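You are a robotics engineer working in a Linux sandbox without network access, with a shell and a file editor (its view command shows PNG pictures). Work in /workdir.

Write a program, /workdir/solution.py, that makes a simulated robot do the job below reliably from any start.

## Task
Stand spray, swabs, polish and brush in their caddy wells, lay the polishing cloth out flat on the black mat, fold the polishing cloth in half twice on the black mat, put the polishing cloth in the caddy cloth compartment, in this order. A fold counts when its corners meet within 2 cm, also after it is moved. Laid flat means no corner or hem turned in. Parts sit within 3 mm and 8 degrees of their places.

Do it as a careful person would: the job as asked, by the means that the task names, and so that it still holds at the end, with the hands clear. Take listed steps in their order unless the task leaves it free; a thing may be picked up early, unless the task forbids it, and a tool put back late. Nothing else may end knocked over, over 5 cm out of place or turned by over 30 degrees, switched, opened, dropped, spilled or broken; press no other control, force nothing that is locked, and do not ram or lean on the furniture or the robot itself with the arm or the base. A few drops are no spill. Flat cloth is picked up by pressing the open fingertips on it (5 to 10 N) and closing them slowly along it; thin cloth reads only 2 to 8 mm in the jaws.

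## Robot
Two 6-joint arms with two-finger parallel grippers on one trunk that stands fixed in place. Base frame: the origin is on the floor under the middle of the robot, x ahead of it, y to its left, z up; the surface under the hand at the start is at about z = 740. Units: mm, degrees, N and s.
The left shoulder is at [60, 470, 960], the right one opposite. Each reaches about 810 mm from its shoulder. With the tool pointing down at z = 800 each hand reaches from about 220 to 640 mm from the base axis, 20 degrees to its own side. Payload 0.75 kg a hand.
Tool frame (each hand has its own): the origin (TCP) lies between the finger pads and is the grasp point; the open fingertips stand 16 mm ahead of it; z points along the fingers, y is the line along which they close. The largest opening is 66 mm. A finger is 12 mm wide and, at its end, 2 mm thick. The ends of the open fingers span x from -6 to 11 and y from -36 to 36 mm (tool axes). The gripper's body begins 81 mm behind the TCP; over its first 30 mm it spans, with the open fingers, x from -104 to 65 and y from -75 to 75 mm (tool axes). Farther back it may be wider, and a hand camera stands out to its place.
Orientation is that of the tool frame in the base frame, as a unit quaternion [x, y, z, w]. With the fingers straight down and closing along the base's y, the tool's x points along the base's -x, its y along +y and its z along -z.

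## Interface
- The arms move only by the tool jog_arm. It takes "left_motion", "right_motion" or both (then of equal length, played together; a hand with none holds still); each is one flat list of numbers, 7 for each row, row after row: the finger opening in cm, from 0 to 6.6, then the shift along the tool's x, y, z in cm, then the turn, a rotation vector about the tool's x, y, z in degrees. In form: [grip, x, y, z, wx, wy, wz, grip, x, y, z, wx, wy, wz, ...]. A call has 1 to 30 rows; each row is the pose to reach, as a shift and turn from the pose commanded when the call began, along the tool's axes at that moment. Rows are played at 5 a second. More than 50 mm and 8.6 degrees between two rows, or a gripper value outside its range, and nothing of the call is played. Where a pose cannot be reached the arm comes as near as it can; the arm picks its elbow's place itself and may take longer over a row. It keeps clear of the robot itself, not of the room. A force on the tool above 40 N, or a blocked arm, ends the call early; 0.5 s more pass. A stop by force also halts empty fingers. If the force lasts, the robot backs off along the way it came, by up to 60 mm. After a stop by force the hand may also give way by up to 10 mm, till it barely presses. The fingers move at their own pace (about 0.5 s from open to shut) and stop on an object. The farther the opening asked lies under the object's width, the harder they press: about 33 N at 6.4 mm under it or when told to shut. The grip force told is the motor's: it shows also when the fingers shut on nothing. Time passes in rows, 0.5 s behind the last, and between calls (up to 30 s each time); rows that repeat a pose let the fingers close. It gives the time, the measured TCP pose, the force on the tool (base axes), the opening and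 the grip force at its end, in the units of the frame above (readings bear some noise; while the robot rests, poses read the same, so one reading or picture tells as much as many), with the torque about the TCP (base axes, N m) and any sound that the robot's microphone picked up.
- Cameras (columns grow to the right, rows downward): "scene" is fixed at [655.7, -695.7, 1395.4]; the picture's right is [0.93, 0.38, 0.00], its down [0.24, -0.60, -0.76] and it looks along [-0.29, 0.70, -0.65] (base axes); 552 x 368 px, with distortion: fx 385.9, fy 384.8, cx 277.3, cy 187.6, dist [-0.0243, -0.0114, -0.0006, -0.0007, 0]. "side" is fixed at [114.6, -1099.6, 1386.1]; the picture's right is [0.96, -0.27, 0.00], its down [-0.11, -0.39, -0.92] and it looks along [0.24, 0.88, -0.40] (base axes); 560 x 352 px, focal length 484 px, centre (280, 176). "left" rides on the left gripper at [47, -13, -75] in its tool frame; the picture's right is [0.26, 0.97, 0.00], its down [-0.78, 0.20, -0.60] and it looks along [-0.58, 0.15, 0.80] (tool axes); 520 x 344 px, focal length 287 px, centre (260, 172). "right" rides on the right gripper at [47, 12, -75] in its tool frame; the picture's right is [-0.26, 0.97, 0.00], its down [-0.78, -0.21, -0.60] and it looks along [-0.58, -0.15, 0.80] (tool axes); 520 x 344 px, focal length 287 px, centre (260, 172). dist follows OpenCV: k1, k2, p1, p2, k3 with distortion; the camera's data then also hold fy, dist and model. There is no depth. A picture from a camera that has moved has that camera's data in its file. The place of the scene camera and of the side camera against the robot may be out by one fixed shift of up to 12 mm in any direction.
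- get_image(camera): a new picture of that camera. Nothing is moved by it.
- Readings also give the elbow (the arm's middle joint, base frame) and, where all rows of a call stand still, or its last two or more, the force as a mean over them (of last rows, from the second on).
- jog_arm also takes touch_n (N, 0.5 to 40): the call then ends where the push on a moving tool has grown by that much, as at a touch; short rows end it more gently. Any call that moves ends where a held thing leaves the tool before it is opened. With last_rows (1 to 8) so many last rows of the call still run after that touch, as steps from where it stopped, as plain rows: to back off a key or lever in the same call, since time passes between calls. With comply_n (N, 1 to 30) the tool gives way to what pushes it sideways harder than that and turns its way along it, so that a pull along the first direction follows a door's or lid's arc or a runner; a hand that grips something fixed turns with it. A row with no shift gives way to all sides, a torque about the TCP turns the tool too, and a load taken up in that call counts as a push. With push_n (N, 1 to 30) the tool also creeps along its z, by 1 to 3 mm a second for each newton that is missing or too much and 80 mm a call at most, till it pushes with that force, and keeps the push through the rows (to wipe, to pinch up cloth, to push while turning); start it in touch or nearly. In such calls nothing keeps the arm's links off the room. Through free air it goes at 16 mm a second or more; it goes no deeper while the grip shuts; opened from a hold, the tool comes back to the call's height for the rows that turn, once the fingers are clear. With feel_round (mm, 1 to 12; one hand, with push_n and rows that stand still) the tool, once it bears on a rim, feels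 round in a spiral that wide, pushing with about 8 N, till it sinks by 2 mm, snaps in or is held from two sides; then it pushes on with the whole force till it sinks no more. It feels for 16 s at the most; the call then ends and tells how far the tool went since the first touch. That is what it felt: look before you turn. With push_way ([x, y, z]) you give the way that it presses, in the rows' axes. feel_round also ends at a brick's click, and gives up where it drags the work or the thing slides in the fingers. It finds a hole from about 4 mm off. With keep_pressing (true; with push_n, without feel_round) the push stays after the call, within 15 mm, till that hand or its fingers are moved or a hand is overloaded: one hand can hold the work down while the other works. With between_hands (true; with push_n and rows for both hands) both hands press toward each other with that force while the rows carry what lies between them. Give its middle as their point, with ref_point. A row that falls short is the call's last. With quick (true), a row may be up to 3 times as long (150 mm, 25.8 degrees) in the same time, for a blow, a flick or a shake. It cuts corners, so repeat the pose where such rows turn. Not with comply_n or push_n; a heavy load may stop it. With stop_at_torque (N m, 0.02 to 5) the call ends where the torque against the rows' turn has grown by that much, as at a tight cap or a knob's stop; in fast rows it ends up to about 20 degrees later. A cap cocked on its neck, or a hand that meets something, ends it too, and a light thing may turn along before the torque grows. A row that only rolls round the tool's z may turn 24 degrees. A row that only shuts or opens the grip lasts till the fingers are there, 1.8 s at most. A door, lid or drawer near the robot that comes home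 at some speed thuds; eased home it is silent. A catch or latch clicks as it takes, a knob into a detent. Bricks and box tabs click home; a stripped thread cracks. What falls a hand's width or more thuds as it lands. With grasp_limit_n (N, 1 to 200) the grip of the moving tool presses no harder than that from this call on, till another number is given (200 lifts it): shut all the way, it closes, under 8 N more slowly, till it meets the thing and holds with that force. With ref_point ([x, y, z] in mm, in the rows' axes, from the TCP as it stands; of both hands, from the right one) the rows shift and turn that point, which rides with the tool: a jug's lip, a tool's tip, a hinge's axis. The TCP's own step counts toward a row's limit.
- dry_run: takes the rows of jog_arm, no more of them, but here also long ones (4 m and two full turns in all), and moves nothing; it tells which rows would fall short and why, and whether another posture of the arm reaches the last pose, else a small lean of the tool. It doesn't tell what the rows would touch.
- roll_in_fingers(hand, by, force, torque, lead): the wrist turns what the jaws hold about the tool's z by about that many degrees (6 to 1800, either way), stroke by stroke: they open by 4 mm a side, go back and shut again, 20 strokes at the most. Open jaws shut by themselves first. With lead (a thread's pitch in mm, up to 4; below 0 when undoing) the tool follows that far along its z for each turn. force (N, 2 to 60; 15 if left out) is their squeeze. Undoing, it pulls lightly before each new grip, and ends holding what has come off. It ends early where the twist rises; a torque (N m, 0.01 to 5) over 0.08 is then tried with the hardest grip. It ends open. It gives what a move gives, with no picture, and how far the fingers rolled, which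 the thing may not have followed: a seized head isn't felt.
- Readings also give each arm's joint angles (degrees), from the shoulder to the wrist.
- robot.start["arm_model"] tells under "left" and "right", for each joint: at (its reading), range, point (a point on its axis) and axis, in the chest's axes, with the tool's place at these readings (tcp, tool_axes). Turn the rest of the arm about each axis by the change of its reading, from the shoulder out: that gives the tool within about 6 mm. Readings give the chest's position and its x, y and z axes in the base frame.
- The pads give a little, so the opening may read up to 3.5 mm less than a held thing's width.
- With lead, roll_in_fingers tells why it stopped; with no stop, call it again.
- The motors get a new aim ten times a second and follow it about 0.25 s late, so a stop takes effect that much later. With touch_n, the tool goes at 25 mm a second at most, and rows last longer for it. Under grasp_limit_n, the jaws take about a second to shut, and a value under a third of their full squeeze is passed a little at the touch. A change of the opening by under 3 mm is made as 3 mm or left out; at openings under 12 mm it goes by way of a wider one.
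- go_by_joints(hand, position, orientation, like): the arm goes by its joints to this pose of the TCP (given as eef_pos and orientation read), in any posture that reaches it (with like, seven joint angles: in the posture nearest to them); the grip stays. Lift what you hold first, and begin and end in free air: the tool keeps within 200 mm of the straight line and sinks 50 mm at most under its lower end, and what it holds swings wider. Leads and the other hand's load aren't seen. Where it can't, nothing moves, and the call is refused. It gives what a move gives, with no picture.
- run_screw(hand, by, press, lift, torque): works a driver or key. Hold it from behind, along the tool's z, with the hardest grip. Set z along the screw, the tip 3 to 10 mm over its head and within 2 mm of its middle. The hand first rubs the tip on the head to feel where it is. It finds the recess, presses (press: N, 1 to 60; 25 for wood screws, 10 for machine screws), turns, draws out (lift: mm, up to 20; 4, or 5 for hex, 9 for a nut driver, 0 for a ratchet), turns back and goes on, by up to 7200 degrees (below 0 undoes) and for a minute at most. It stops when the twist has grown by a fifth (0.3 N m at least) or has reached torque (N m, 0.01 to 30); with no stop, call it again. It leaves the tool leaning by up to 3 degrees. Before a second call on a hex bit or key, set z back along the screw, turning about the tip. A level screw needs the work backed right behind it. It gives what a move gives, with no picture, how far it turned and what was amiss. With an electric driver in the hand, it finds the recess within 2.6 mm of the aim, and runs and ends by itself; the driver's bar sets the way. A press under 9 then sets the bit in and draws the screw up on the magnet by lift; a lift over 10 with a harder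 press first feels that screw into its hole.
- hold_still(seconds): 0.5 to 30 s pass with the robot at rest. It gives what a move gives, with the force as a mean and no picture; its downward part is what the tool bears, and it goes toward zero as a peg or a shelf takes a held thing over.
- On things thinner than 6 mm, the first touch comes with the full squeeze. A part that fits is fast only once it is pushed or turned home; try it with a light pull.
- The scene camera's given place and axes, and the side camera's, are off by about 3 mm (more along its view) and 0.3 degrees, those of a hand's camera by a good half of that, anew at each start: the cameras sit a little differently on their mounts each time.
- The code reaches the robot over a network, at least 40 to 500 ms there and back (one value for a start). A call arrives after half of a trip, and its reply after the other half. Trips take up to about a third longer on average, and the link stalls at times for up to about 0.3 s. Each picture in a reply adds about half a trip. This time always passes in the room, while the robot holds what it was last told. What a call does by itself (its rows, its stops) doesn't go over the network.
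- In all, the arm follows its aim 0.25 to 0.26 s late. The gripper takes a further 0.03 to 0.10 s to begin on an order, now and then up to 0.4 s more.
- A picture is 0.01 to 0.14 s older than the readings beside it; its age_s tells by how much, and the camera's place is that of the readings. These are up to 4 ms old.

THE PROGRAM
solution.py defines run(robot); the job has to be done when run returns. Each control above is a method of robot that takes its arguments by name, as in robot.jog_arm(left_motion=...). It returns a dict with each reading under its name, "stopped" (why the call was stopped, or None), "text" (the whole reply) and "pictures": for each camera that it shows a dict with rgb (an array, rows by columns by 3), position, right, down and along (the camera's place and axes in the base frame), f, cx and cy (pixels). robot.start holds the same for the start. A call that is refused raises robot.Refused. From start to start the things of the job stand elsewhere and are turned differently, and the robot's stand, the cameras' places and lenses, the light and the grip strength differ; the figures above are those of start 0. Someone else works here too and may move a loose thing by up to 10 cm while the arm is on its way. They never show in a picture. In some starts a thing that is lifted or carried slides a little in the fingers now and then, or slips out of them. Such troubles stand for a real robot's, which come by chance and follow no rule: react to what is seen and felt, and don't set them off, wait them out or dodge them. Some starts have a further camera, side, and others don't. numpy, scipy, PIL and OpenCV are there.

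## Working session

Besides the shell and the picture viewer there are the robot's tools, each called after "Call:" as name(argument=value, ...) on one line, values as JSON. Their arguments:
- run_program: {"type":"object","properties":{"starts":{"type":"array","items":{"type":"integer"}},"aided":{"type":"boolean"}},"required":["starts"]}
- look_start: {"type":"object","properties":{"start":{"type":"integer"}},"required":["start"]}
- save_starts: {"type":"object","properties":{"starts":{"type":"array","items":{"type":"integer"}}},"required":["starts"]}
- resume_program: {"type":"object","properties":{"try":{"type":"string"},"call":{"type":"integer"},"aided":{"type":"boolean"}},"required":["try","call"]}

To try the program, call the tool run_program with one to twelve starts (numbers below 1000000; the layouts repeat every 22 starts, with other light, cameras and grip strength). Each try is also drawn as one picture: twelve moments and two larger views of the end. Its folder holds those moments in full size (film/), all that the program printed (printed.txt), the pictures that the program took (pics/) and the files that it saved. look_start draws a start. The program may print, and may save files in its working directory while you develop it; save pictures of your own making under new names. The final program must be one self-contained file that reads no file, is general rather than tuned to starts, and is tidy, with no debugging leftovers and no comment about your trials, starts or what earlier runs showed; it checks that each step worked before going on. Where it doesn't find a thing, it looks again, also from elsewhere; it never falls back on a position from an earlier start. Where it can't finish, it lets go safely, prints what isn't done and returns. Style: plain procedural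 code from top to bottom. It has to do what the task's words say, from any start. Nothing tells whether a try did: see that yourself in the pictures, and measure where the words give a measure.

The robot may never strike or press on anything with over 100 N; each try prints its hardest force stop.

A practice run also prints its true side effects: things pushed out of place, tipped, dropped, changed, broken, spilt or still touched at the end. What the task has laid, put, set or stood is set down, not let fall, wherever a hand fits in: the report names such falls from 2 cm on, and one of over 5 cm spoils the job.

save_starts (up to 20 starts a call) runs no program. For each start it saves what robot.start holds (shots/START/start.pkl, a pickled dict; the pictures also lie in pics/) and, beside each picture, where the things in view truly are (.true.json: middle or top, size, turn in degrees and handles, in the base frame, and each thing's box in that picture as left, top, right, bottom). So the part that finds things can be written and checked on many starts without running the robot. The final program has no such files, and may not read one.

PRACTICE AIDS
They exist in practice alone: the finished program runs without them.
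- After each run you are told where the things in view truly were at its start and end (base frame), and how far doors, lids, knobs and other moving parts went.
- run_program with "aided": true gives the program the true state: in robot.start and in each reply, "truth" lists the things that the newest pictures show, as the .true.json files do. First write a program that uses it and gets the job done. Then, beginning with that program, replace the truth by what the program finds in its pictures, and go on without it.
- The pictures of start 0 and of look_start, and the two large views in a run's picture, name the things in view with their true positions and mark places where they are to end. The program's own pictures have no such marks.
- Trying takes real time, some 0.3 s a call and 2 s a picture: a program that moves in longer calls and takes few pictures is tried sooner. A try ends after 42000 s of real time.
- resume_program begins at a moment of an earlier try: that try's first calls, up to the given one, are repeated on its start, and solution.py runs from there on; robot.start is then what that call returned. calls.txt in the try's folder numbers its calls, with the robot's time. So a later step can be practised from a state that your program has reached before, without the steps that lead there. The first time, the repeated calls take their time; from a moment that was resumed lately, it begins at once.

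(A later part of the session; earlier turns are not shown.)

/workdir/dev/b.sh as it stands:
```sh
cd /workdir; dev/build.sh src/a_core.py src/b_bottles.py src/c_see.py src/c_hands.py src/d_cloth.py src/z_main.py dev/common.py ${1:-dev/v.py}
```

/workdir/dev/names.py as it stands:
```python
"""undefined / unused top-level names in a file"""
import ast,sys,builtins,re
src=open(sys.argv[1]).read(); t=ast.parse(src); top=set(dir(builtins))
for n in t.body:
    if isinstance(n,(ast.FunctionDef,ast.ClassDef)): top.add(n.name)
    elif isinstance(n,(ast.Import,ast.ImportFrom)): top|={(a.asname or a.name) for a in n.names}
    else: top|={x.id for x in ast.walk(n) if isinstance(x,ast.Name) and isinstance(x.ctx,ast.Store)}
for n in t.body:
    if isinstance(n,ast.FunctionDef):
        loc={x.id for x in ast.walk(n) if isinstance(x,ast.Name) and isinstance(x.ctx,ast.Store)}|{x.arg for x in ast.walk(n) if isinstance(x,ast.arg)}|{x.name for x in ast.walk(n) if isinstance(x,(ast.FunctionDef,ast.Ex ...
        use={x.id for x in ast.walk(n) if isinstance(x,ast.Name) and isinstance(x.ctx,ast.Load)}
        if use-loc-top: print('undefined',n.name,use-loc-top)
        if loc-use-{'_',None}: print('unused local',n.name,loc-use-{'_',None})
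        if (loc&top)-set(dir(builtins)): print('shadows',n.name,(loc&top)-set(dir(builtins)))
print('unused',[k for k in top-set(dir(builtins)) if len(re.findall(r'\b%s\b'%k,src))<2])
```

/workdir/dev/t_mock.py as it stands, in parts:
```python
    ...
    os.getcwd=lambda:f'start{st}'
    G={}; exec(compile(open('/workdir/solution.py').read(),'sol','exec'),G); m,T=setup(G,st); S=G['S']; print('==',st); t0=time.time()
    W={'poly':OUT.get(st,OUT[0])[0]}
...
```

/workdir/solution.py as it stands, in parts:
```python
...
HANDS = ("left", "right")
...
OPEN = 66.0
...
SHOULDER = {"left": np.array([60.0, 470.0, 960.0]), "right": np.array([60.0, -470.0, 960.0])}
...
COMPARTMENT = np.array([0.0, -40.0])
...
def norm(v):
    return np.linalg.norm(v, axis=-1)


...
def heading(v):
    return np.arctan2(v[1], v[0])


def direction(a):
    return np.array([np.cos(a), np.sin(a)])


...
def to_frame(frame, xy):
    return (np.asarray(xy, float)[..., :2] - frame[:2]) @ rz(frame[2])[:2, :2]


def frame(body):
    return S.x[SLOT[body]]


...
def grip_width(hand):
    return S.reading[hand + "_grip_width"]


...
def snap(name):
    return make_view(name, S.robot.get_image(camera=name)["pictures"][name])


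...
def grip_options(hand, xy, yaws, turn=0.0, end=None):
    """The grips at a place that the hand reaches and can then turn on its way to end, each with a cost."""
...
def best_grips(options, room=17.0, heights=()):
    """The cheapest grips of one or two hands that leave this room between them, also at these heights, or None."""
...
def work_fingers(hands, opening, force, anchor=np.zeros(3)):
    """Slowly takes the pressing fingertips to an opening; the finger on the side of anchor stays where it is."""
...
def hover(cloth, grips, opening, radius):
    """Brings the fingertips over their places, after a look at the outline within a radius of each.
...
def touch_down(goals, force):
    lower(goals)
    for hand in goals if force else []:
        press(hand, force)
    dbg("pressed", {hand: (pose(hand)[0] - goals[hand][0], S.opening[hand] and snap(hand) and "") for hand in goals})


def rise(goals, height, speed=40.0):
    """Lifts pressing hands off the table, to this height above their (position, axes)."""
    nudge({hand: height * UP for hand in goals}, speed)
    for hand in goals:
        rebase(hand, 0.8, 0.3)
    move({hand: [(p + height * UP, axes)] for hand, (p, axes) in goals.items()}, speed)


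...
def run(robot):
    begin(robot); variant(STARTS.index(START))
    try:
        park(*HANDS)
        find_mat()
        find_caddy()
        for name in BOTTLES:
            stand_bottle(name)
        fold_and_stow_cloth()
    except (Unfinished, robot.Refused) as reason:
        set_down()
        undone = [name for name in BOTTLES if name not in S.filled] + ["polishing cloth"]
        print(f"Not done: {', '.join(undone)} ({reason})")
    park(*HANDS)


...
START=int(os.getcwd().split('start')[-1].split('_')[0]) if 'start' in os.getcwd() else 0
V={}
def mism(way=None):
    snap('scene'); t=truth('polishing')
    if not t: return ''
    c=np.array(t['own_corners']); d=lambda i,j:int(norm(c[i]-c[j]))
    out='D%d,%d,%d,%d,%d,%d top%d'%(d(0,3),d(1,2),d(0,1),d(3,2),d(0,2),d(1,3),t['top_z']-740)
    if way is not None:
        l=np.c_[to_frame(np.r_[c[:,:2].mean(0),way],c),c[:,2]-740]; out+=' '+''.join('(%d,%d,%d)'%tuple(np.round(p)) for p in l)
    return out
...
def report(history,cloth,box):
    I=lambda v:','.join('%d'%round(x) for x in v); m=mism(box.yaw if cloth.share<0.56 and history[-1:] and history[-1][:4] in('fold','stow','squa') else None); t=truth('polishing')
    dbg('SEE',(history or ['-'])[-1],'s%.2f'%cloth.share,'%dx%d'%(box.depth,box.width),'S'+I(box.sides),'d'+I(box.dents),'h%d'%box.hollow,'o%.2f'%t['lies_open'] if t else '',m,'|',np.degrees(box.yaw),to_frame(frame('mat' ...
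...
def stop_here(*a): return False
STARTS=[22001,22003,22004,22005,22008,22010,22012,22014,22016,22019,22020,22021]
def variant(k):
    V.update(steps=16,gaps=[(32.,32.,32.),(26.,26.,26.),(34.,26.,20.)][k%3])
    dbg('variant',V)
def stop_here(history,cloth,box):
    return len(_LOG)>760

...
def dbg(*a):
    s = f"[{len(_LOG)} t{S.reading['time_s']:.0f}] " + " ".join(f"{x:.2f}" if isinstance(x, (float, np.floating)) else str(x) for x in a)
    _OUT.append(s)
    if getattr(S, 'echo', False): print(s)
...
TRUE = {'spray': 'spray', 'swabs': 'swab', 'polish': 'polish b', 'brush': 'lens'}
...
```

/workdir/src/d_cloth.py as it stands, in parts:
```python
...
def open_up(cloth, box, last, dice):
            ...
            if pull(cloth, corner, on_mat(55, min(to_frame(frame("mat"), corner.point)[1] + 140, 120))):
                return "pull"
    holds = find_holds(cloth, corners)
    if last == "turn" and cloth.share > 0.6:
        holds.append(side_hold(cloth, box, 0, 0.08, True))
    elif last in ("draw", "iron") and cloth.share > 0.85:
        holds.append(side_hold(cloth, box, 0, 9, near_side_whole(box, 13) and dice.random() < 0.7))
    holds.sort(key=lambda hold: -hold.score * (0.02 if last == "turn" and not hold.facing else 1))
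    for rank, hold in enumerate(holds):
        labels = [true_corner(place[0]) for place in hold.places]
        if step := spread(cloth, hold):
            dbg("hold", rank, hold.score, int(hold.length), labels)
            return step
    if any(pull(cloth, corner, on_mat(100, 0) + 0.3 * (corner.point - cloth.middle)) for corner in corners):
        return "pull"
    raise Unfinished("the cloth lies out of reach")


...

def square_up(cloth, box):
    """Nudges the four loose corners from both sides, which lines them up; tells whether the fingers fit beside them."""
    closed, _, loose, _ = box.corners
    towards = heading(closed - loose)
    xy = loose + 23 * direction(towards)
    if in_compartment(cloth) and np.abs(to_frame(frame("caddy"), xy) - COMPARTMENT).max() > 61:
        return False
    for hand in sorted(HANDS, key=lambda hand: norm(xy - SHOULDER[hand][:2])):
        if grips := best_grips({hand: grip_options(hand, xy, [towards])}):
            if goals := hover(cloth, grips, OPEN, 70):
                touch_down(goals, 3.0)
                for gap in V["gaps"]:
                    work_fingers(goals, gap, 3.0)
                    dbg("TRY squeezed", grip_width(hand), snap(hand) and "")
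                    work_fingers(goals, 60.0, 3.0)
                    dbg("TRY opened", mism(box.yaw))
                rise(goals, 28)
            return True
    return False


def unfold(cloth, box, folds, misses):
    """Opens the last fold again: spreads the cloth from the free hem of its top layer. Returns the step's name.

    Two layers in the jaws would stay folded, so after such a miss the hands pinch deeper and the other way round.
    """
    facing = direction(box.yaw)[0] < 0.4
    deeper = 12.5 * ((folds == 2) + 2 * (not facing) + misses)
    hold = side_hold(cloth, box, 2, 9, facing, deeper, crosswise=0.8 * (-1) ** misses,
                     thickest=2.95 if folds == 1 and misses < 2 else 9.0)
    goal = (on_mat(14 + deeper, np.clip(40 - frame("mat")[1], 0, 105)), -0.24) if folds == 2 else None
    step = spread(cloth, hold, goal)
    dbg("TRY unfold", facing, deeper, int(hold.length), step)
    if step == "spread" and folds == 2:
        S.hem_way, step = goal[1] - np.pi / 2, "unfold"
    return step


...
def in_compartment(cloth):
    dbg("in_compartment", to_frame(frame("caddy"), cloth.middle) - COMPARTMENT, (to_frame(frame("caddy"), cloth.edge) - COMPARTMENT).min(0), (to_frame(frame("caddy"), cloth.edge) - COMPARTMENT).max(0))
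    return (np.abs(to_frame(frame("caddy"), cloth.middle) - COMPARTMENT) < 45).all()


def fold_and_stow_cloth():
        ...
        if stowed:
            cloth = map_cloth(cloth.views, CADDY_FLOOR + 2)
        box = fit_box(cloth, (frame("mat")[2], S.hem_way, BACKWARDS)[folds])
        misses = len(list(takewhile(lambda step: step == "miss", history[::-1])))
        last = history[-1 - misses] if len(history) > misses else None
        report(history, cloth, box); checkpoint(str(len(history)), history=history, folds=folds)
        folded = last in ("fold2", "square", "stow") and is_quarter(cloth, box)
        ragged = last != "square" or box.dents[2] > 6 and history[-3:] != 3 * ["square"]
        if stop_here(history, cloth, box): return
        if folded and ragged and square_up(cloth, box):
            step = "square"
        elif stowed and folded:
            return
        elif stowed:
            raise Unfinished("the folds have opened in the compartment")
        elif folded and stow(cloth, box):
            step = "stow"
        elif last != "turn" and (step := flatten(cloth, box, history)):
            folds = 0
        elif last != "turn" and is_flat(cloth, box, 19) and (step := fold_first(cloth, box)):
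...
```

```bash
cd /workdir && python3 - <<'E'
p='src/d_cloth.py'; s=open(p).read()
a=s.index('def square_up'); b=s.index('def unfold')
s=s[:a]+'''def square_up(cloth, box):
    """Nudges the four loose corners from both sides, which lines them up.

    Returns the step's name, or None if the fingers do not fit beside them.
    """
    closed, _, loose, _ = box.corners
    towards = heading(closed - loose)
    xy = loose + 23 * direction(towards)
    hands = sorted(HANDS, key=lambda hand: norm(xy - SHOULDER[hand][:2]))
    grips = next(filter(None, (best_grips({hand: grip_options(hand, xy, [towards])}) for hand in hands)), None)
    if not grips or in_compartment(cloth) and np.abs(to_frame(frame("caddy"), xy) - COMPARTMENT).max() > 61:
        return None
    goals = hover(cloth, grips, OPEN, 70)
    if not goals:
        return "miss"
    touch_down(goals, 3.0)
    for gap in V["gaps"]:
        work_fingers(goals, gap, 3.0)
        dbg("TRY squeezed", [(grip_width(hand), snap(hand) and "") for hand in goals])
        work_fingers(goals, 60.0, 3.0)
        dbg("TRY opened", mism(box.yaw))
    rise(goals, 28)
    return "square"


'''+s[b:]
s=s.replace('''        if folded and ragged and square_up(cloth, box):
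            step = "square"
''','''        if folded and ragged and misses < 2 and (step := square_up(cloth, box)):
            folds = 2
''')
open(p,'w').write(s)
E
cat > dev/final.py <<'E'
"""final.py [out]: builds the tidy single file from src"""
import re,sys,ast
src=''.join(open(f'/workdir/src/{n}.py').read() for n in ('a_core','b_bottles','c_see','c_hands','d_cloth','z_main'))
out=[]
for l in src.split('\n'):
    t=l.strip()
    if re.match(r'(if .*: )?dbg\(',t) or t.startswith(('report(','if stop_here(','labels = [true_corner')): continue
    out.append(l)
s='\n'.join(out).replace('; variant(STARTS.index(START))','').replace('for rank, hold in enumerate(holds):','for hold in holds:')
for k,v in {'steps':'40','gaps':'(32.0, 28.0, 28.0)'}.items(): s=s.replace(f'V["{k}"]',v)
bad=re.findall(r'\b(dbg|truth|TRUE|V|variant|STARTS|START|stop_here|mism|report|true_corner|checkpoint)\b',s); assert not bad,bad
ast.parse(s); open(sys.argv[1] if len(sys.argv)>1 else '/workdir/solution.py','w').write(s); print(len(out),'lines; longest',max(map(len,out)))
E
python3 dev/final.py view/final.py && python3 dev/names.py view/final.py; sh dev/b.sh; timeout 500 python dev/t_mock.py 22001 2>&1 | tail -3 | cut -c1-200
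```

```text
1966 lines; longest 142
shadows from_frame {'frame'}
shadows to_frame {'frame'}
shadows forward {'lower'}
shadows inverse {'lower'}
shadows finger_free {'outline'}
shadows strongest_step {'rise'}
unused local find_caddy {'score'}
unused ['run']
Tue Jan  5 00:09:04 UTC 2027
   laid 195 [348, -36, -33, 24] [454, -106, -33, 0]
   stow True  route [ -84.6 -265.3  -70.   -40.    53.    31. ] [ 5.8 35.2  3.2]
   t 447 calls 285 cpu 7
```

Call:
run_program(starts=[22001,22003,22004,22005,22008,22010,22012,22014,22016,22019,22020,22021], aided=true)

```text
start 22001: the program ran to its end; ended at 840 s after 633 calls; force stops 0; side effects: none; picture: runs/052_start22001/film.png
truly, at the start (base frame, mm): spray bottle middle [348.0, 228.0, 791.0], turned -140.0 degrees; swab tube middle [366.0, 93.0, 781.0], turned 29.0 degrees; polish bottle middle [323.0, 313.0, 777.0], turned 102.0 degrees; lens brush middle [309.0, 402.0, 780.0], turned -59.0 degrees; polishing cloth middle [595.0, -124.0, 753.0], its own corners [[610.0, -9.0, 741.0], [605.0, -108.0, 741.0], [635.0, -265.0, 741.0], [472.0, -119.0, 741.0]], 35% lying open; black mat top [494.0, -73.0, 740.0], turned -94.0 degrees; caddy cloth compartment top [515.0, 232.0, 744.0], turned -94.0 degrees; disc care caddy middle [517.0, 271.0, 753.0], turned -94.0 degrees
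truly, at the end (base frame, mm): spray bottle middle [599.0, 365.0, 795.0], turned -103.0 degrees; swab tube middle [550.0, 369.0, 785.0], turned 76.0 degrees; polish bottle middle [502.0, 373.0, 781.0], turned 130.0 degrees; lens brush middle [457.0, 376.0, 784.0], turned -47.0 degrees; polishing cloth middle [520.0, 245.0, 750.0], its own corners [[449.0, 180.0, 745.0], [452.0, 177.0, 754.0], [446.0, 178.0, 749.0], [444.0, 183.0, 747.0]], 25% lying open; black mat top [494.0, -73.0, 740.0], turned -94.0 degrees; caddy cloth compartment top [515.0, 232.0, 744.0], turned -94.0 degrees; disc care caddy middle [518.0, 271.0, 753.0], turned -94.0 degrees

start 22003: the program ran to its end; ended at 1225 s after 793 calls; force stops 0; side effects: none; picture: runs/052_start22003/film.png
truly, at the start (base frame, mm): spray bottle middle [476.0, 131.0, 791.0], turned -110.0 degrees; swab tube middle [308.0, 480.0, 781.0], turned 131.0 degrees; polish bottle middle [293.0, 324.0, 777.0], turned -52.0 degrees; lens brush middle [290.0, 372.0, 780.0], turned -68.0 degrees; polishing cloth middle [533.0, -57.0, 752.0], its own corners [[483.0, 46.0, 741.0], [538.0, -20.0, 741.0], [672.0, -137.0, 741.0], [425.0, -104.0, 743.0]], 38% lying open; black mat top [498.0, -31.0, 740.0], turned -85.0 degrees; caddy cloth compartment top [474.0, 273.0, 744.0], turned -85.0 degrees; disc care caddy middle [471.0, 312.0, 753.0], turned -85.0 degrees
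truly, at the end (base frame, mm): spray bottle middle [537.0, 417.0, 795.0], turned -68.0 degrees; swab tube middle [488.0, 414.0, 785.0], turned 131.0 degrees; polish bottle middle [440.0, 411.0, 781.0], turned 36.0 degrees; lens brush middle [395.0, 407.0, 784.0], turned -41.0 degrees; polishing cloth middle [471.0, 289.0, 749.0], its own corners [[414.0, 211.0, 748.0], [423.0, 205.0, 754.0], [410.0, 213.0, 758.0], [413.0, 209.0, 751.0]], 25% lying open; black mat top [498.0, -31.0, 740.0], turned -85.0 degrees; caddy cloth compartment top [474.0, 273.0, 744.0], turned -86.0 degrees; disc care caddy middle [471.0, 312.0, 753.0], turned -86.0 degrees

start 22004: the program ran to its end; ended at 747 s after 642 calls; force stops 0; side effects: none; picture: runs/052_start22004/film.png
truly, at the start (base frame, mm): spray bottle middle [294.0, 294.0, 791.0], turned 152.0 degrees; swab tube middle [308.0, 6.0, 781.0], turned 15.0 degrees; polish bottle middle [260.0, 459.0, 777.0], turned 154.0 degrees; lens brush middle [265.0, 347.0, 780.0], turned -115.0 degrees; polishing cloth middle [503.0, -26.0, 754.0], its own corners [[482.0, 83.0, 741.0], [496.0, -14.0, 742.0], [603.0, -148.0, 741.0], [393.0, -39.0, 743.0]], 34% lying open; black mat top [486.0, -12.0, 740.0], turned -83.0 degrees; caddy cloth compartment top [449.0, 292.0, 744.0], turned -83.0 degrees; disc care caddy middle [444.0, 331.0, 753.0], turned -83.0 degrees
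truly, at the end (base frame, mm): spray bottle middle [507.0, 438.0, 795.0], turned -163.0 degrees; swab tube middle [457.0, 431.0, 785.0], turned 84.0 degrees; polish bottle middle [410.0, 426.0, 781.0], turned 163.0 degrees; lens brush middle [365.0, 420.0, 784.0], turned -75.0 degrees; polishing cloth middle [457.0, 299.0, 748.0], its own corners [[410.0, 213.0, 751.0], [409.0, 216.0, 756.0], [403.0, 214.0, 754.0], [406.0, 213.0, 751.0]], 26% lying open; black mat top [486.0, -12.0, 740.0], turned -83.0 degrees; caddy cloth compartment top [451.0, 291.0, 744.0], turned -83.0 degrees; disc care caddy middle [446.0, 330.0, 753.0], turned -83.0 degrees

start 22005: the program ran to its end; ended at 907 s after 650 calls; force stops 0; side effects: none; picture: runs/052_start22005/film.png
truly, at the start (base frame, mm): spray bottle middle [334.0, 16.0, 791.0], turned 15.0 degrees; swab tube middle [288.0, 275.0, 781.0], turned -70.0 degrees; polish bottle middle [366.0, 105.0, 777.0], turned 125.0 degrees; lens brush middle [316.0, 476.0, 780.0], turned -75.0 degrees; polishing cloth middle [453.0, -148.0, 754.0], its own corners [[407.0, -35.0, 741.0], [458.0, -112.0, 741.0], [595.0, -231.0, 741.0], [347.0, -209.0, 741.0]], 36% lying open; black mat top [413.0, -41.0, 740.0], turned -92.0 degrees; caddy cloth compartment top [422.0, 264.0, 744.0], turned -92.0 degrees; disc care caddy middle [423.0, 304.0, 753.0], turned -92.0 degrees
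truly, at the end (base frame, mm): spray bottle middle [501.0, 402.0, 795.0], turned 73.0 degrees; swab tube middle [451.0, 403.0, 785.0], turned -33.0 degrees; polish bottle middle [403.0, 404.0, 781.0], turned 172.0 degrees; lens brush middle [359.0, 405.0, 784.0], turned -78.0 degrees; polishing cloth middle [437.0, 265.0, 749.0], its own corners [[387.0, 177.0, 745.0], [384.0, 186.0, 756.0], [378.0, 188.0, 751.0], [383.0, 179.0, 746.0]], 26% lying open; black mat top [413.0, -41.0, 740.0], turned -92.0 degrees; caddy cloth compartment top [423.0, 264.0, 744.0], turned -92.0 degrees; disc care caddy middle [424.0, 304.0, 753.0], turned -92.0 degrees

start 22008: the program ran to its end; ended at 906 s after 656 calls; force stops 0; side effects: none; picture: runs/052_start22008/film.png
truly, at the start (base frame, mm): spray bottle middle [331.0, 79.0, 791.0], turned 134.0 degrees; swab tube middle [369.0, 365.0, 781.0], turned -70.0 degrees; polish bottle middle [374.0, 301.0, 777.0], turned 165.0 degrees; lens brush middle [312.0, 407.0, 780.0], turned -84.0 degrees; polishing cloth middle [509.0, -42.0, 755.0], its own corners [[483.0, 60.0, 743.0], [514.0, -13.0, 741.0], [611.0, -158.0, 741.0], [397.0, -59.0, 743.0]], 33% lying open; black mat top [491.0, -1.0, 740.0], turned -93.0 degrees; caddy cloth compartment top [509.0, 304.0, 744.0], turned -93.0 degrees; disc care caddy middle [512.0, 344.0, 753.0], turned -93.0 degrees
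truly, at the end (base frame, mm): spray bottle middle [591.0, 439.0, 795.0], turned -173.0 degrees; swab tube middle [542.0, 442.0, 785.0], turned -16.0 degrees; polish bottle middle [494.0, 445.0, 781.0], turned -169.0 degrees; lens brush middle [450.0, 447.0, 784.0], turned -76.0 degrees; polishing cloth middle [515.0, 314.0, 748.0], its own corners [[449.0, 241.0, 746.0], [451.0, 244.0, 756.0], [446.0, 244.0, 752.0], [446.0, 243.0, 747.0]], 25% lying open; black mat top [491.0, -1.0, 740.0], turned -93.0 degrees; caddy cloth compartment top [510.0, 304.0, 744.0], turned -93.0 degrees; disc care caddy middle [512.0, 344.0, 753.0], turned -93.0 degrees

start 22010: the program ran to its end; ended at 743 s after 611 calls; force stops 0; side effects: none; picture: runs/052_start22010/film.png
truly, at the start (base frame, mm): spray bottle middle [405.0, 45.0, 791.0], turned -75.0 degrees; swab tube middle [369.0, -42.0, 781.0], turned -133.0 degrees; polish bottle middle [325.0, 430.0, 777.0], turned -161.0 degrees; lens brush middle [437.0, 420.0, 780.0], turned -86.0 degrees; polishing cloth middle [497.0, -122.0, 755.0], its own corners [[472.0, -15.0, 741.0], [507.0, -93.0, 741.0], [601.0, -238.0, 741.0], [385.0, -130.0, 741.0]], 34% lying open; black mat top [438.0, -108.0, 740.0], turned -96.0 degrees; caddy cloth compartment top [471.0, 196.0, 744.0], turned -96.0 degrees; disc care caddy middle [475.0, 235.0, 753.0], turned -96.0 degrees
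truly, at the end (base frame, mm): spray bottle middle [560.0, 325.0, 795.0], turned -29.0 degrees; swab tube middle [511.0, 332.0, 785.0], turned -81.0 degrees; polish bottle middle [463.0, 336.0, 781.0], turned -158.0 degrees; lens brush middle [419.0, 342.0, 784.0], turned -84.0 degrees; polishing cloth middle [481.0, 198.0, 750.0], its own corners [[418.0, 119.0, 747.0], [418.0, 127.0, 752.0], [412.0, 129.0, 750.0], [413.0, 123.0, 747.0]], 26% lying open; black mat top [438.0, -108.0, 740.0], turned -96.0 degrees; caddy cloth compartment top [471.0, 196.0, 744.0], turned -96.0 degrees; disc care caddy middle [476.0, 235.0, 753.0], turned -96.0 degrees

start 22012: the program ran to its end; ended at 879 s after 636 calls; force stops 0; side effects: none; picture: runs/052_start22012/film.png
truly, at the start (base frame, mm): spray bottle middle [338.0, 296.0, 791.0], turned -32.0 degrees; swab tube middle [366.0, -94.0, 781.0], turned -118.0 degrees; polish bottle middle [346.0, 166.0, 777.0], turned 159.0 degrees; lens brush middle [361.0, 237.0, 780.0], turned -106.0 degrees; polishing cloth middle [467.0, -124.0, 755.0], its own corners [[441.0, -15.0, 741.0], [472.0, -101.0, 741.0], [580.0, -206.0, 741.0], [351.0, -170.0, 741.0]], 32% lying open; black mat top [471.0, -124.0, 740.0], turned -97.0 degrees; caddy cloth compartment top [508.0, 179.0, 744.0], turned -97.0 degrees; disc care caddy middle [513.0, 219.0, 753.0], turned -97.0 degrees
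truly, at the end (base frame, mm): spray bottle middle [599.0, 308.0, 795.0], turned -7.0 degrees; swab tube middle [549.0, 315.0, 785.0], turned -64.0 degrees; polish bottle middle [502.0, 320.0, 781.0], turned -145.0 degrees; lens brush middle [457.0, 325.0, 784.0], turned -76.0 degrees; polishing cloth middle [516.0, 188.0, 748.0], its own corners [[448.0, 117.0, 745.0], [448.0, 122.0, 759.0], [444.0, 122.0, 751.0], [444.0, 119.0, 747.0]], 26% lying open; black mat top [471.0, -124.0, 740.0], turned -97.0 degrees; caddy cloth compartment top [509.0, 179.0, 744.0], turned -97.0 degrees; disc care caddy middle [514.0, 218.0, 753.0], turned -97.0 degrees

start 22014: the program ran to its end; ended at 981 s after 677 calls; force stops 0; side effects: none; picture: runs/052_start22014/film.png
truly, at the start (base frame, mm): spray bottle middle [458.0, 37.0, 791.0], turned -168.0 degrees; swab tube middle [355.0, 422.0, 781.0], turned -36.0 degrees; polish bottle middle [343.0, 216.0, 777.0], turned -129.0 degrees; lens brush middle [317.0, 331.0, 780.0], turned -63.0 degrees; polishing cloth middle [591.0, -88.0, 756.0], its own corners [[531.0, 4.0, 741.0], [587.0, -75.0, 741.0], [705.0, -202.0, 741.0], [523.0, -101.0, 741.0]], 32% lying open; black mat top [483.0, -109.0, 740.0], turned -93.0 degrees; caddy cloth compartment top [501.0, 196.0, 744.0], turned -93.0 degrees; disc care caddy middle [503.0, 235.0, 753.0], turned -93.0 degrees
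truly, at the end (base frame, mm): spray bottle middle [584.0, 329.0, 795.0], turned -124.0 degrees; swab tube middle [533.0, 333.0, 785.0], turned -30.0 degrees; polish bottle middle [486.0, 335.0, 781.0], turned -89.0 degrees; lens brush middle [442.0, 338.0, 784.0], turned -38.0 degrees; polishing cloth middle [509.0, 204.0, 748.0], its own corners [[443.0, 130.0, 745.0], [447.0, 134.0, 754.0], [437.0, 135.0, 750.0], [439.0, 132.0, 745.0]], 26% lying open; black mat top [483.0, -109.0, 740.0], turned -93.0 degrees; caddy cloth compartment top [502.0, 195.0, 744.0], turned -93.0 degrees; disc care caddy middle [505.0, 234.0, 753.0], turned -93.0 degrees

start 22016: the program ran to its end; ended at 1051 s after 802 calls; force stops 0; side effects: none; picture: runs/052_start22016/film.png
truly, at the start (base frame, mm): spray bottle middle [330.0, 233.0, 791.0], turned 69.0 degrees; swab tube middle [329.0, 68.0, 781.0], turned -58.0 degrees; polish bottle middle [317.0, 324.0, 777.0], turned 139.0 degrees; lens brush middle [268.0, 302.0, 780.0], turned -93.0 degrees; polishing cloth middle [500.0, -26.0, 756.0], its own corners [[456.0, 73.0, 741.0], [500.0, -6.0, 741.0], [612.0, -134.0, 741.0], [393.0, -34.0, 741.0]], 33% lying open; black mat top [504.0, -48.0, 740.0], turned -87.0 degrees; caddy cloth compartment top [487.0, 257.0, 744.0], turned -87.0 degrees; disc care caddy middle [485.0, 297.0, 753.0], turned -87.0 degrees
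truly, at the end (base frame, mm): spray bottle middle [553.0, 400.0, 795.0], turned 113.0 degrees; swab tube middle [504.0, 398.0, 785.0], turned 2.0 degrees; polish bottle middle [456.0, 395.0, 781.0], turned 127.0 degrees; lens brush middle [411.0, 393.0, 784.0], turned -50.0 degrees; polishing cloth middle [494.0, 270.0, 750.0], its own corners [[435.0, 196.0, 752.0], [441.0, 191.0, 754.0], [437.0, 191.0, 750.0], [430.0, 199.0, 750.0]], 24% lying open; black mat top [504.0, -48.0, 740.0], turned -87.0 degrees; caddy cloth compartment top [486.0, 257.0, 744.0], turned -87.0 degrees; disc care caddy middle [484.0, 297.0, 753.0], turned -87.0 degrees

start 22019: the program ran to its end; ended at 1007 s after 674 calls; force stops 0; side effects: none; picture: runs/052_start22019/film.png
truly, at the start (base frame, mm): spray bottle middle [314.0, 316.0, 791.0], turned 150.0 degrees; swab tube middle [447.0, 64.0, 781.0], turned 145.0 degrees; polish bottle middle [337.0, 265.0, 777.0], turned 172.0 degrees; lens brush middle [419.0, 439.0, 780.0], turned -75.0 degrees; polishing cloth middle [475.0, -132.0, 755.0], its own corners [[468.0, -16.0, 741.0], [494.0, -99.0, 741.0], [571.0, -256.0, 741.0], [387.0, -138.0, 741.0]], 35% lying open; black mat top [463.0, -87.0, 740.0], turned -95.0 degrees; caddy cloth compartment top [491.0, 217.0, 744.0], turned -95.0 degrees; disc care caddy middle [494.0, 257.0, 753.0], turned -95.0 degrees
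truly, at the end (base frame, mm): spray bottle middle [577.0, 349.0, 795.0], turned -161.0 degrees; swab tube middle [528.0, 354.0, 785.0], turned -174.0 degrees; polish bottle middle [479.0, 358.0, 781.0], turned -154.0 degrees; lens brush middle [436.0, 362.0, 784.0], turned -78.0 degrees; polishing cloth middle [500.0, 221.0, 750.0], its own corners [[431.0, 150.0, 745.0], [434.0, 153.0, 754.0], [430.0, 154.0, 749.0], [427.0, 153.0, 745.0]], 25% lying open; black mat top [463.0, -87.0, 740.0], turned -95.0 degrees; caddy cloth compartment top [491.0, 217.0, 744.0], turned -95.0 degrees; disc care caddy middle [494.0, 257.0, 753.0], turned -95.0 degrees

start 22020: the program ran to its end; ended at 998 s after 793 calls; force stops 0; side effects: none; picture: runs/052_start22020/film.png
truly, at the start (base frame, mm): spray bottle middle [323.0, 125.0, 791.0], turned -116.0 degrees; swab tube middle [433.0, 429.0, 781.0], turned 98.0 degrees; polish bottle middle [324.0, 452.0, 777.0], turned -38.0 degrees; lens brush middle [312.0, 247.0, 780.0], turned -62.0 degrees; polishing cloth middle [507.0, -162.0, 754.0], its own corners [[504.0, -54.0, 741.0], [521.0, -135.0, 741.0], [581.0, -305.0, 741.0], [434.0, -156.0, 741.0]], 34% lying open; black mat top [488.0, -94.0, 740.0], turned -92.0 degrees; caddy cloth compartment top [501.0, 211.0, 744.0], turned -92.0 degrees; disc care caddy middle [502.0, 250.0, 753.0], turned -92.0 degrees
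truly, at the end (base frame, mm): spray bottle middle [582.0, 346.0, 795.0], turned -59.0 degrees; swab tube middle [531.0, 350.0, 785.0], turned 102.0 degrees; polish bottle middle [484.0, 351.0, 781.0], turned -36.0 degrees; lens brush middle [439.0, 353.0, 784.0], turned -17.0 degrees; polishing cloth middle [508.0, 217.0, 750.0], its own corners [[446.0, 144.0, 750.0], [449.0, 147.0, 759.0], [440.0, 149.0, 754.0], [442.0, 145.0, 751.0]], 25% lying open; black mat top [488.0, -94.0, 740.0], turned -92.0 degrees; caddy cloth compartment top [501.0, 211.0, 744.0], turned -93.0 degrees; disc care caddy middle [502.0, 251.0, 753.0], turned -93.0 degrees

start 22021: the program ran to its end; ended at 1066 s after 764 calls; force stops 0; side effects: none; picture: runs/052_start22021/film.png
truly, at the start (base frame, mm): spray bottle middle [374.0, 444.0, 791.0], turned -152.0 degrees; swab tube middle [468.0, -14.0, 781.0], turned -19.0 degrees; polish bottle middle [308.0, 259.0, 777.0], turned -126.0 degrees; lens brush middle [369.0, 301.0, 780.0], turned -106.0 degrees; polishing cloth middle [503.0, -136.0, 754.0], its own corners [[493.0, -38.0, 741.0], [475.0, -125.0, 741.0], [555.0, -286.0, 741.0], [419.0, -130.0, 741.0]], 32% lying open; black mat top [486.0, -85.0, 740.0], turned -94.0 degrees; caddy cloth compartment top [508.0, 220.0, 744.0], turned -94.0 degrees; disc care caddy middle [511.0, 259.0, 753.0], turned -94.0 degrees
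truly, at the end (base frame, mm): spray bottle middle [594.0, 352.0, 795.0], turned -151.0 degrees; swab tube middle [544.0, 356.0, 785.0], turned 27.0 degrees; polish bottle middle [495.0, 359.0, 781.0], turned -121.0 degrees; lens brush middle [450.0, 363.0, 784.0], turned -82.0 degrees; polishing cloth middle [520.0, 228.0, 748.0], its own corners [[454.0, 156.0, 750.0], [454.0, 158.0, 756.0], [449.0, 159.0, 753.0], [450.0, 157.0, 750.0]], 25% lying open; black mat top [486.0, -85.0, 740.0], turned -94.0 degrees; caddy cloth compartment top [510.0, 219.0, 744.0], turned -94.0 degrees; disc care caddy middle [513.0, 258.0, 753.0], turned -94.0 degrees
```

```bash
cd /workdir; for d in runs/052_*; do echo == $d $(grep -o "'gaps.*" $d/dbg.txt | head -1) $(grep -c RETRY $d/dbg.txt) $(grep -o "SEE [a-z0-9-]*" $d/dbg.txt | cut -c5-) $(grep "SEE fold1" $d/dbg.txt | grep -o " D[0-9]*,[0-9]*"); sed -n '/SEE fold2/,$p' $d/dbg.txt | grep "SEE\|TRY opened" | python3 -c "
import sys,re
o=''
for l in sys.stdin:
    D=max(map(int,re.search(r' D([\d,]+)',l)[1].split(','))); m=re.search(r'SEE (\w+).* d\d+,\d+,(\d+)',l)
    o+=f' {m[1]}:D{D}(d{m[2]})' if m else f' {D}'
print(o)"; done; grep -h "REPLY" runs/052_*/dbg.txt | cut -d']' -f2- | sed 's/row [0-9]*/row N/; s/[0-9]* mm/N mm/g' | cut -c1-150 | sort | uniq -c | sort -rn | head
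```

```text
== runs/052_start22001 'gaps': (32.0, 32.0, 32.0)} 0 - pull spread draw iron fold1 fold2 square stow square D6,4
 fold2:D16(d9) 16 18 17 square:D14(d2) stow:D12(d6) 12 12 12 square:D12(d4)
== runs/052_start22003 'gaps': (26.0, 26.0, 26.0)} 0 - pull spread draw draw iron fold1 fold2 square square square stow square square D5,13
 fold2:D20(d9) 16 15 14 square:D17(d7) 18 18 19 square:D18(d9) 18 17 18 square:D18(d7) stow:D18(d8) 16 15 15 square:D16(d7) 16 15 16 square:D15(d8)
== runs/052_start22004 'gaps': (34.0, 26.0, 20.0)} 0 - pull spread draw iron fold1 fold2 square stow square D6,9
 fold2:D15(d7) 12 11 11 square:D11(d3) stow:D9(d6) 10 9 7 square:D7(d5)
== runs/052_start22005 'gaps': (32.0, 32.0, 32.0)} 0 - uncurl pull spread draw iron fold1 fold2 square stow D7,6
 fold2:D12(d9) 17 10 15 square:D13(d3) stow:D15(d5)
== runs/052_start22008 'gaps': (26.0, 26.0, 26.0)} 0 - pull spread draw iron fold1 fold2 square stow square D3,4
 fold2:D11(d5) 11 10 10 square:D10(d2) stow:D8(d4) 11 10 10 square:D10(d2)
== runs/052_start22010 'gaps': (34.0, 26.0, 20.0)} 0 - pull spread draw iron fold1 fold2 square stow D3,4
 fold2:D13(d6) 10 10 8 square:D7(d2) stow:D12(d6)
== runs/052_start22012 'gaps': (32.0, 32.0, 32.0)} 0 - pull spread draw iron fold1 fold2 square stow square D3,8
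 fold2:D15(d8) 16 16 20 square:D17(d6) stow:D17(d5) 16 14 13 square:D14(d4)
== runs/052_start22014 'gaps': (26.0, 26.0, 26.0)} 0 - uncurl pull spread draw iron fold1 fold2 square stow square D2,10
 fold2:D19(d5) 15 12 15 square:D12(d3) stow:D12(d4) 11 12 12 square:D12(d3)
== runs/052_start22016 'gaps': (34.0, 26.0, 20.0)} 0 - pull spread draw iron fold1 fold2 square square square stow square square square D3,3
 fold2:D27(d15) 25 23 21 square:D21(d9) 19 18 18 square:D17(d9) 16 16 18 square:D17(d8) stow:D19(d12) 17 16 16 square:D16(d10) 16 16 13 square:D12(d7) 13 14 15 square:D14(d8)
== runs/052_start22019 'gaps': (32.0, 32.0, 32.0)} 0 - uncurl pull spread draw iron fold1 fold2 square stow square D2,6
 fold2:D11(d4) 11 13 14 square:D14(d2) stow:D11(d6) 11 10 11 square:D11(d4)
== runs/052_start22020 'gaps': (26.0, 26.0, 26.0)} 1 - uncurl pull spread draw iron fold1 fold2 square stow square square D1,7
 fold2:D13(d8) 11 14 11 square:D10(d3) stow:D11(d7) 9 8 7 square:D7(d6) 10 9 12 square:D10(d4)
== runs/052_start22021 'gaps': (34.0, 26.0, 20.0)} 0 - uncurl pull spread draw iron miss draw fold1 fold2 square stow square D3,6
 fold2:D10(d5) 10 12 13 square:D13(d3) stow:D10(d3) 12 12 8 square:D7(d4)
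     16     REPLY stopped in row N (left hand): the held thing left the tool; the commanded pose is now the measured one []
     15     REPLY stopped in row N (right hand): the held thing left the tool; the commanded pose is now the measured one []
      5     REPLY stopped in row N (left hand): it sank and bears again, or is held from two sides; the commanded pose is now the measured one ['the left tool
      1     REPLY None ['the left tool went since the first touch: [4.9, -0.4, -0.4]']
      1     REPLY None ['the left tool went since the first touch: [1.3, -0.5, -0.7]']
      1     REPLY None ["right hand out of reach, approached as far as the arm can: row N (row 1: the arm would meet the robot's body; short by 5.N mm and 0.0
```

```bash
cd /workdir && grep -n -B12 -A14 RETRY runs/052_start22020/dbg.txt | cut -c1-230; python3 dev/sum.py runs/052_start22021 runs/052_start22003 runs/052_start22016 | cut -c1-330 | grep -v "square\|stow"; grep "SEE iron\|SEE miss\|SEE draw" runs/052_start22021/dbg.txt | sed 's/.*|//'
```

```text
7-[36 t42] search spray False 0.71 [324. 117. 740.] [0. 0. 1.]
8-[36 t42] sight spray [322.7 117.3 740. ] 0.91 [323.0, 125.0, 791.0]
9-[39 t45] search spray False 0.73 [325.7 117.3 740. ] [0. 0. 1.]
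10-[39 t45] sight spray [322.8 117.3 740. ] 0.97 [323.0, 125.0, 791.0]
11-[45 t52] grip spray 29.70 [ 0.5  0.8 -1.1] 34.10
12-[51 t59] held spray [ 0.8 -0.4 65.3] [ -2.1   0.3 -57. ] 0.96 1 [0, 23, 11] off [ 0.9 -2.1 29.3] {'name': 'spray bottle', 'centre': [581.0, 346.0, 847.0], 'size': [32.0, 32.0, 102.0], 'yaw': -65.0, 'tilt': 1, 'foot_top_z': [796
13-[55 t61] held spray [ 0.9 -0.8 65.1] [ -2.1   0.5 -57. ] 0.96 1 [0, 16, 8] off [-1.4  0.3 10.1] {'name': 'spray bottle', 'centre': [578.0, 347.0, 828.0], 'size': [32.0, 32.0, 102.0], 'yaw': -65.0, 'tilt': 1, 'foot_top_z': [777.
14-[59 t64] held spray [ 1.2 -0.7 65. ] [ -2.2   0.4 -57. ] 0.96 1 [0, 15, 9] off [ 0.2 -0.2  5.1] {'name': 'spray bottle', 'centre': [579.0, 347.0, 823.0], 'size': [32.0, 32.0, 102.0], 'yaw': -65.0, 'tilt': 2, 'foot_top_z': [772.
15-[64 t69] blocked [ 1.8 -0.9  1.6] [2.9, -0.1, 2.2]
16-[65 t69]    REPLY None ['the left tool went since the first touch: [4.9, -0.4, -0.4]']
17-[65 t86] sunk [ 8.1 -1.2 -2.5] [5.1, -2.5, 10.9]
18-[67 t88] held spray [ 4.5 -1.  63. ] [ -5.2   0.7 -56.8] 0.94 1 [0, 16, 4] off [-7.5  2.8 11.9] {'name': 'spray bottle', 'centre': [574.0, 350.0, 830.0], 'size': [32.0, 32.0, 102.0], 'yaw': -59.0, 'tilt': 2, 'foot_top_z': [778.
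19:[90 t114] RETRY spray (array([ 0.2, -0.1, 62.9]), array([-0.,  0., -1.])) False {'name': 'spray bottle', 'centre': [326.0, 124.0, 791.0], 'size': [32.0, 32.0, 102.0], 'yaw': -109.0, 'tilt': 0, 'foot_top_z': [740.0, 842.0]}
20-[102 t123] search spray False 0.80 [325. 115. 740.] [0. 0. 1.]
21-[102 t123] search swabs False 0.69 [436. 421. 740.] [0. 0. 1.]
22-[102 t123] search polish False 0.84 [328. 448. 740.] [0. 0. 1.]
23-[102 t123] search brush False 0.94 [313. 238. 740.] [0. 0. 1.]
24-[104 t126] search spray False 0.74 [327. 117. 740.] [0. 0. 1.]
25-[104 t126] sight spray [325.3 116.2 740. ] 0.91 [326.0, 124.0, 791.0]
26-[107 t128] search spray False 0.75 [328.3 116.2 740. ] [0. 0. 1.]
27-[107 t128] sight spray [325.3 116.4 740. ] 0.95 [326.0, 124.0, 791.0]
28-[113 t135] grip spray 29.40 [-0.1  0.4 -0.8] 33.00
29-[119 t142] held spray [ 0.7 -0.5 67.1] [ -1.9   0.3 -57. ] 0.73 1 [0, 21, 10] off [-1.5 -2.  25.8] {'name': 'spray bottle', 'centre': [580.0, 345.0, 843.0], 'size': [32.0, 32.0, 102.0], 'yaw': -59.0, 'tilt': 1, 'foot_top_z': [7
30-[123 t145] held spray [ 0.7 -0.3 68.3] [ -1.7   0.2 -57. ] 0.98 1 [0, 15, 9] off [0.3 2.  2.7] {'name': 'spray bottle', 'centre': [580.0, 349.0, 821.0], 'size': [32.0, 32.0, 102.0], 'yaw': -58.0, 'tilt': 1, 'foot_top_z': [770.0
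31-[124 t145] held spray [ 0.7 -0.3 68.6] [ -1.7   0.2 -57. ] 0.98 1 [0, 15, 9] off [0.4 2.  2.4] {'name': 'spray bottle', 'centre': [580.0, 349.0, 821.0], 'size': [32.0, 32.0, 102.0], 'yaw': -58.0, 'tilt': 1, 'foot_top_z': [770.0
32-[130 t151] sunk [  0.3  -0.4 -10.2] [1.9, 0.6, 1.9]
33-[135 t155] home [  0.7  -0.2 -23.3] [1.8, 0.3, 6.7] {'name': 'spray bottle', 'centre': [580.0, 346.0, 796.0], 'size': [32.0, 32.0, 102.0], 'yaw': -58.0, 'tilt': 2, 'foot_top_z': [744.0, 847.0]}
== 052_start22003 {steps=16,gaps=(26.0,26.0,26.0)} real 3499 
 214 - s0.38 195x274 S153,271,190,137 d24,11,22,5 h42 o0.38 D160,177,85,249,263,140 top45 | shut [2.2];
 252 pull s0.53 228x292 S133,197,223,288 d19,1,14,23 h19 o0.51 D181,181,81,292,247,227 top46 | shut [2.2,1.9];
 302 spread s0.96 293x301 S276,287,279,297 d11,6,4,2 h5 o0.95 D278,273,288,296,409,393 top15 |
 341 draw s0.99 302x301 S288,286,293,297 d9,4,1,4 h5 o0.98 D292,287,286,294,413,407 top8 |
 379 draw s0.99 303x301 S288,287,294,294 d10,3,3,3 h5 o0.98 D293,287,288,295,415,408 top8 |
 421 iron s1.00 304x302 S287,297,297,296 d6,2,2,0 h3 o0.97 D295,286,296,295,411,419 top9 | shut [1.6,0.9];
 465 fold1 s0.50 152x305 S145,297,143,302 d0,6,4,1 h3 o0.51 D5,13,296,296,300,293 top14 (4,150,2)(5,-147,1)(-8,-150,1)(0,147,1) | TRY beyond 4.00; shut 2.80  D3,12,296,297,299,294 top19; TRY tip 44 [39,68,96,124] D1,12,284,287,287,284 top39; TRY span 134.79 132.63;
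 564 fold2 s0.27 158x157 S146,147,145,145 d3,10,9,7 h7 o0.26 D8,20,6,8,16,12 top23 (-4,2,2)(-7,6,6)(9,-7,5)(3,-1,3) | LOSTr; TRY squeezed [(26.0,'')]; TRY opened D8,16,4,7,13,13 top19 (-3,2,4)(-6,5,6)(6,-5,10)(4,-2,3); TRY squeezed [(26.0,'')]; TRY opened D6,15,6,8,13,10 top19 (-3,1,3)(-6,5,7)(6,-5,11)(3,-1,4); TRY squeezed [(25
== 052_start22016 {steps=16,gaps=(34.0,26.0,20.0)} real 3314 
 215 - s0.33 171x274 S108,231,176,172 d23,2,169,16 h58 o0.33 D124,170,90,240,259,110 top45 | shut [2.8];
 252 pull s0.50 234x278 S96,219,212,284 d50,0,37,17 h19 o0.49 D169,174,89,287,260,196 top43 | shut [2.8,3.1];
 302 spread s0.95 294x302 S269,290,281,299 d7,7,3,8 h6 o0.94 D281,268,290,296,411,392 top14 |
 341 draw s0.99 302x301 S289,287,291,296 d7,5,3,2 h4 o0.96 D291,287,288,296,417,405 top8 |
 383 iron s1.00 301x302 S287,296,297,299 d3,4,2,2 h2 o1.00 D297,287,297,298,415,418 top8 | shut [2.2,2.5];
 427 fold1 s0.51 152x304 S143,297,147,301 d1,5,3,3 h1 o0.51 D3,3,296,298,297,296 top10 (3,148,2)(-1,-148,1)(-3,-149,1)(1,149,1) | TRY beyond 5.50; shut 4.50  D2,2,296,296,296,296 top17; TRY tip 41 [39,68,96,124] D2,3,284,287,285,285 top41; LOSTr; TRY span 136.15 135.71;
 529 fold2 s0.27 156x163 S143,149,150,145 d3,7,15,1 h3 o0.26 D6,9,22,22,16,27 top25 (7,-4,2)(-13,6,3)(-4,8,1)(10,-10,3) | LOSTr; TRY squeezed [(32.8,'')]; TRY opened D7,8,19,20,13,25 top22 (6,-3,2)(-11,6,3)(-3,7,1)(8,-10,3); TRY squeezed [(25.2,'')]; TRY opened D7,7,17,19,12,23 top21 (5,-3,2)(-10,6,3)(-2,7,1)(7,-10,2); TRY squee
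== 052_start22021 {steps=16,gaps=(34.0,26.0,20.0)} real 3133 
 211 - s0.31 168x272 S123,242,65,231 d43,10,122,2 h38 o0.32 D118,179,88,206,255,56 top43 | TRY uncurl 31 -61 (-56,12,1);
 238 uncurl s0.30 172x272 S115,240,67,232 d69,9,107,6 h39 o0.30 D170,179,88,193,255,95 top38 | shut [3.0];
 277 pull s0.53 249x274 S94,229,231,284 d25,1,28,23 h10 o0.52 D186,165,88,291,253,189 top47 | shut [2.7,2.9];
 327 spread s0.97 297x301 S279,292,282,295 d9,4,3,6 h4 o0.97 D281,277,290,296,413,395 top13 |
 366 draw s0.99 302x301 S291,285,290,296 d8,3,3,5 h5 o0.98 D291,289,285,296,415,406 top12 |
 408 iron s1.00 303x304 S293,298,295,295 d4,2,2,1 h2 o0.98 D295,291,297,295,413,421 top7 | shut [2.7,1.8]; LOSTr; TRY put back [2.7,0.0] D262,280,297,298,400,405 top31;
 449 miss s0.96 291x303 S284,296,276,298 d7,3,2,2 h4 o0.96 D275,282,295,297,405,408 top15 |
 488 draw s0.99 299x302 S292,285,291,297 d6,3,3,3 h6 o0.98 D290,290,286,298,408,414 top12 | shut [2.9,2.4];
 532 fold1 s0.51 153x302 S140,298,148,296 d0,7,4,3 h3 o0.51 D3,6,297,298,298,297 top13 (3,149,3)(1,-148,4)(-4,-149,1)(0,149,2) | TRY beyond 3.00; TRY beyond 10.00; TRY beyond 5.50; shut 4.20  D1,5,296,297,297,296 top17; TRY tip 41 [45,71,97,122] D1,5,282,284,283,283 top37; TRY span 135.25 135.35;
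 647 fold2 s0.27 158x154 S147,146,153,144 d4,9,5,3 h4 o0.26 D8,10,7,3,9,10 top15 (-3,3,1)(-5,2,8)(5,-2,4)(3,-3,2) | TRY squeezed [(32.5,'')]; TRY opened D5,10,9,4,8,10 top15 (-1,2,1)(-5,1,9)(4,-1,6)(2,-2,2); TRY squeezed [(25.1,'')]; TRY opened D5,12,8,6,9,12 top15 (-2,1,2)(-7,2,9)(5,-1,8)(3,-2,2); TRY squeezed [(19.7,'')]; TRY 
 -6.82 [-11.6   8.1] ([[637, 55, 741], [607, -229, 742], [318, -212, 741], [347, 83, 741]], 0.98, 752.0)
 -6.13 [-8.  11.9] ([[638, 61, 741], [612, -235, 742], [322, -205, 741], [344, 90, 741]], 0.98, 747.0)
 -5.92 [-10.8  14.9] ([[626, 68, 741], [606, -227, 742], [325, -203, 741], [352, 93, 741]], 0.96, 755.0)
 -6.20 [ 9.7 14.2] ([[655, 57, 741], [631, -228, 742], [341, -205, 741], [367, 92, 741]], 0.98, 752.0)
```

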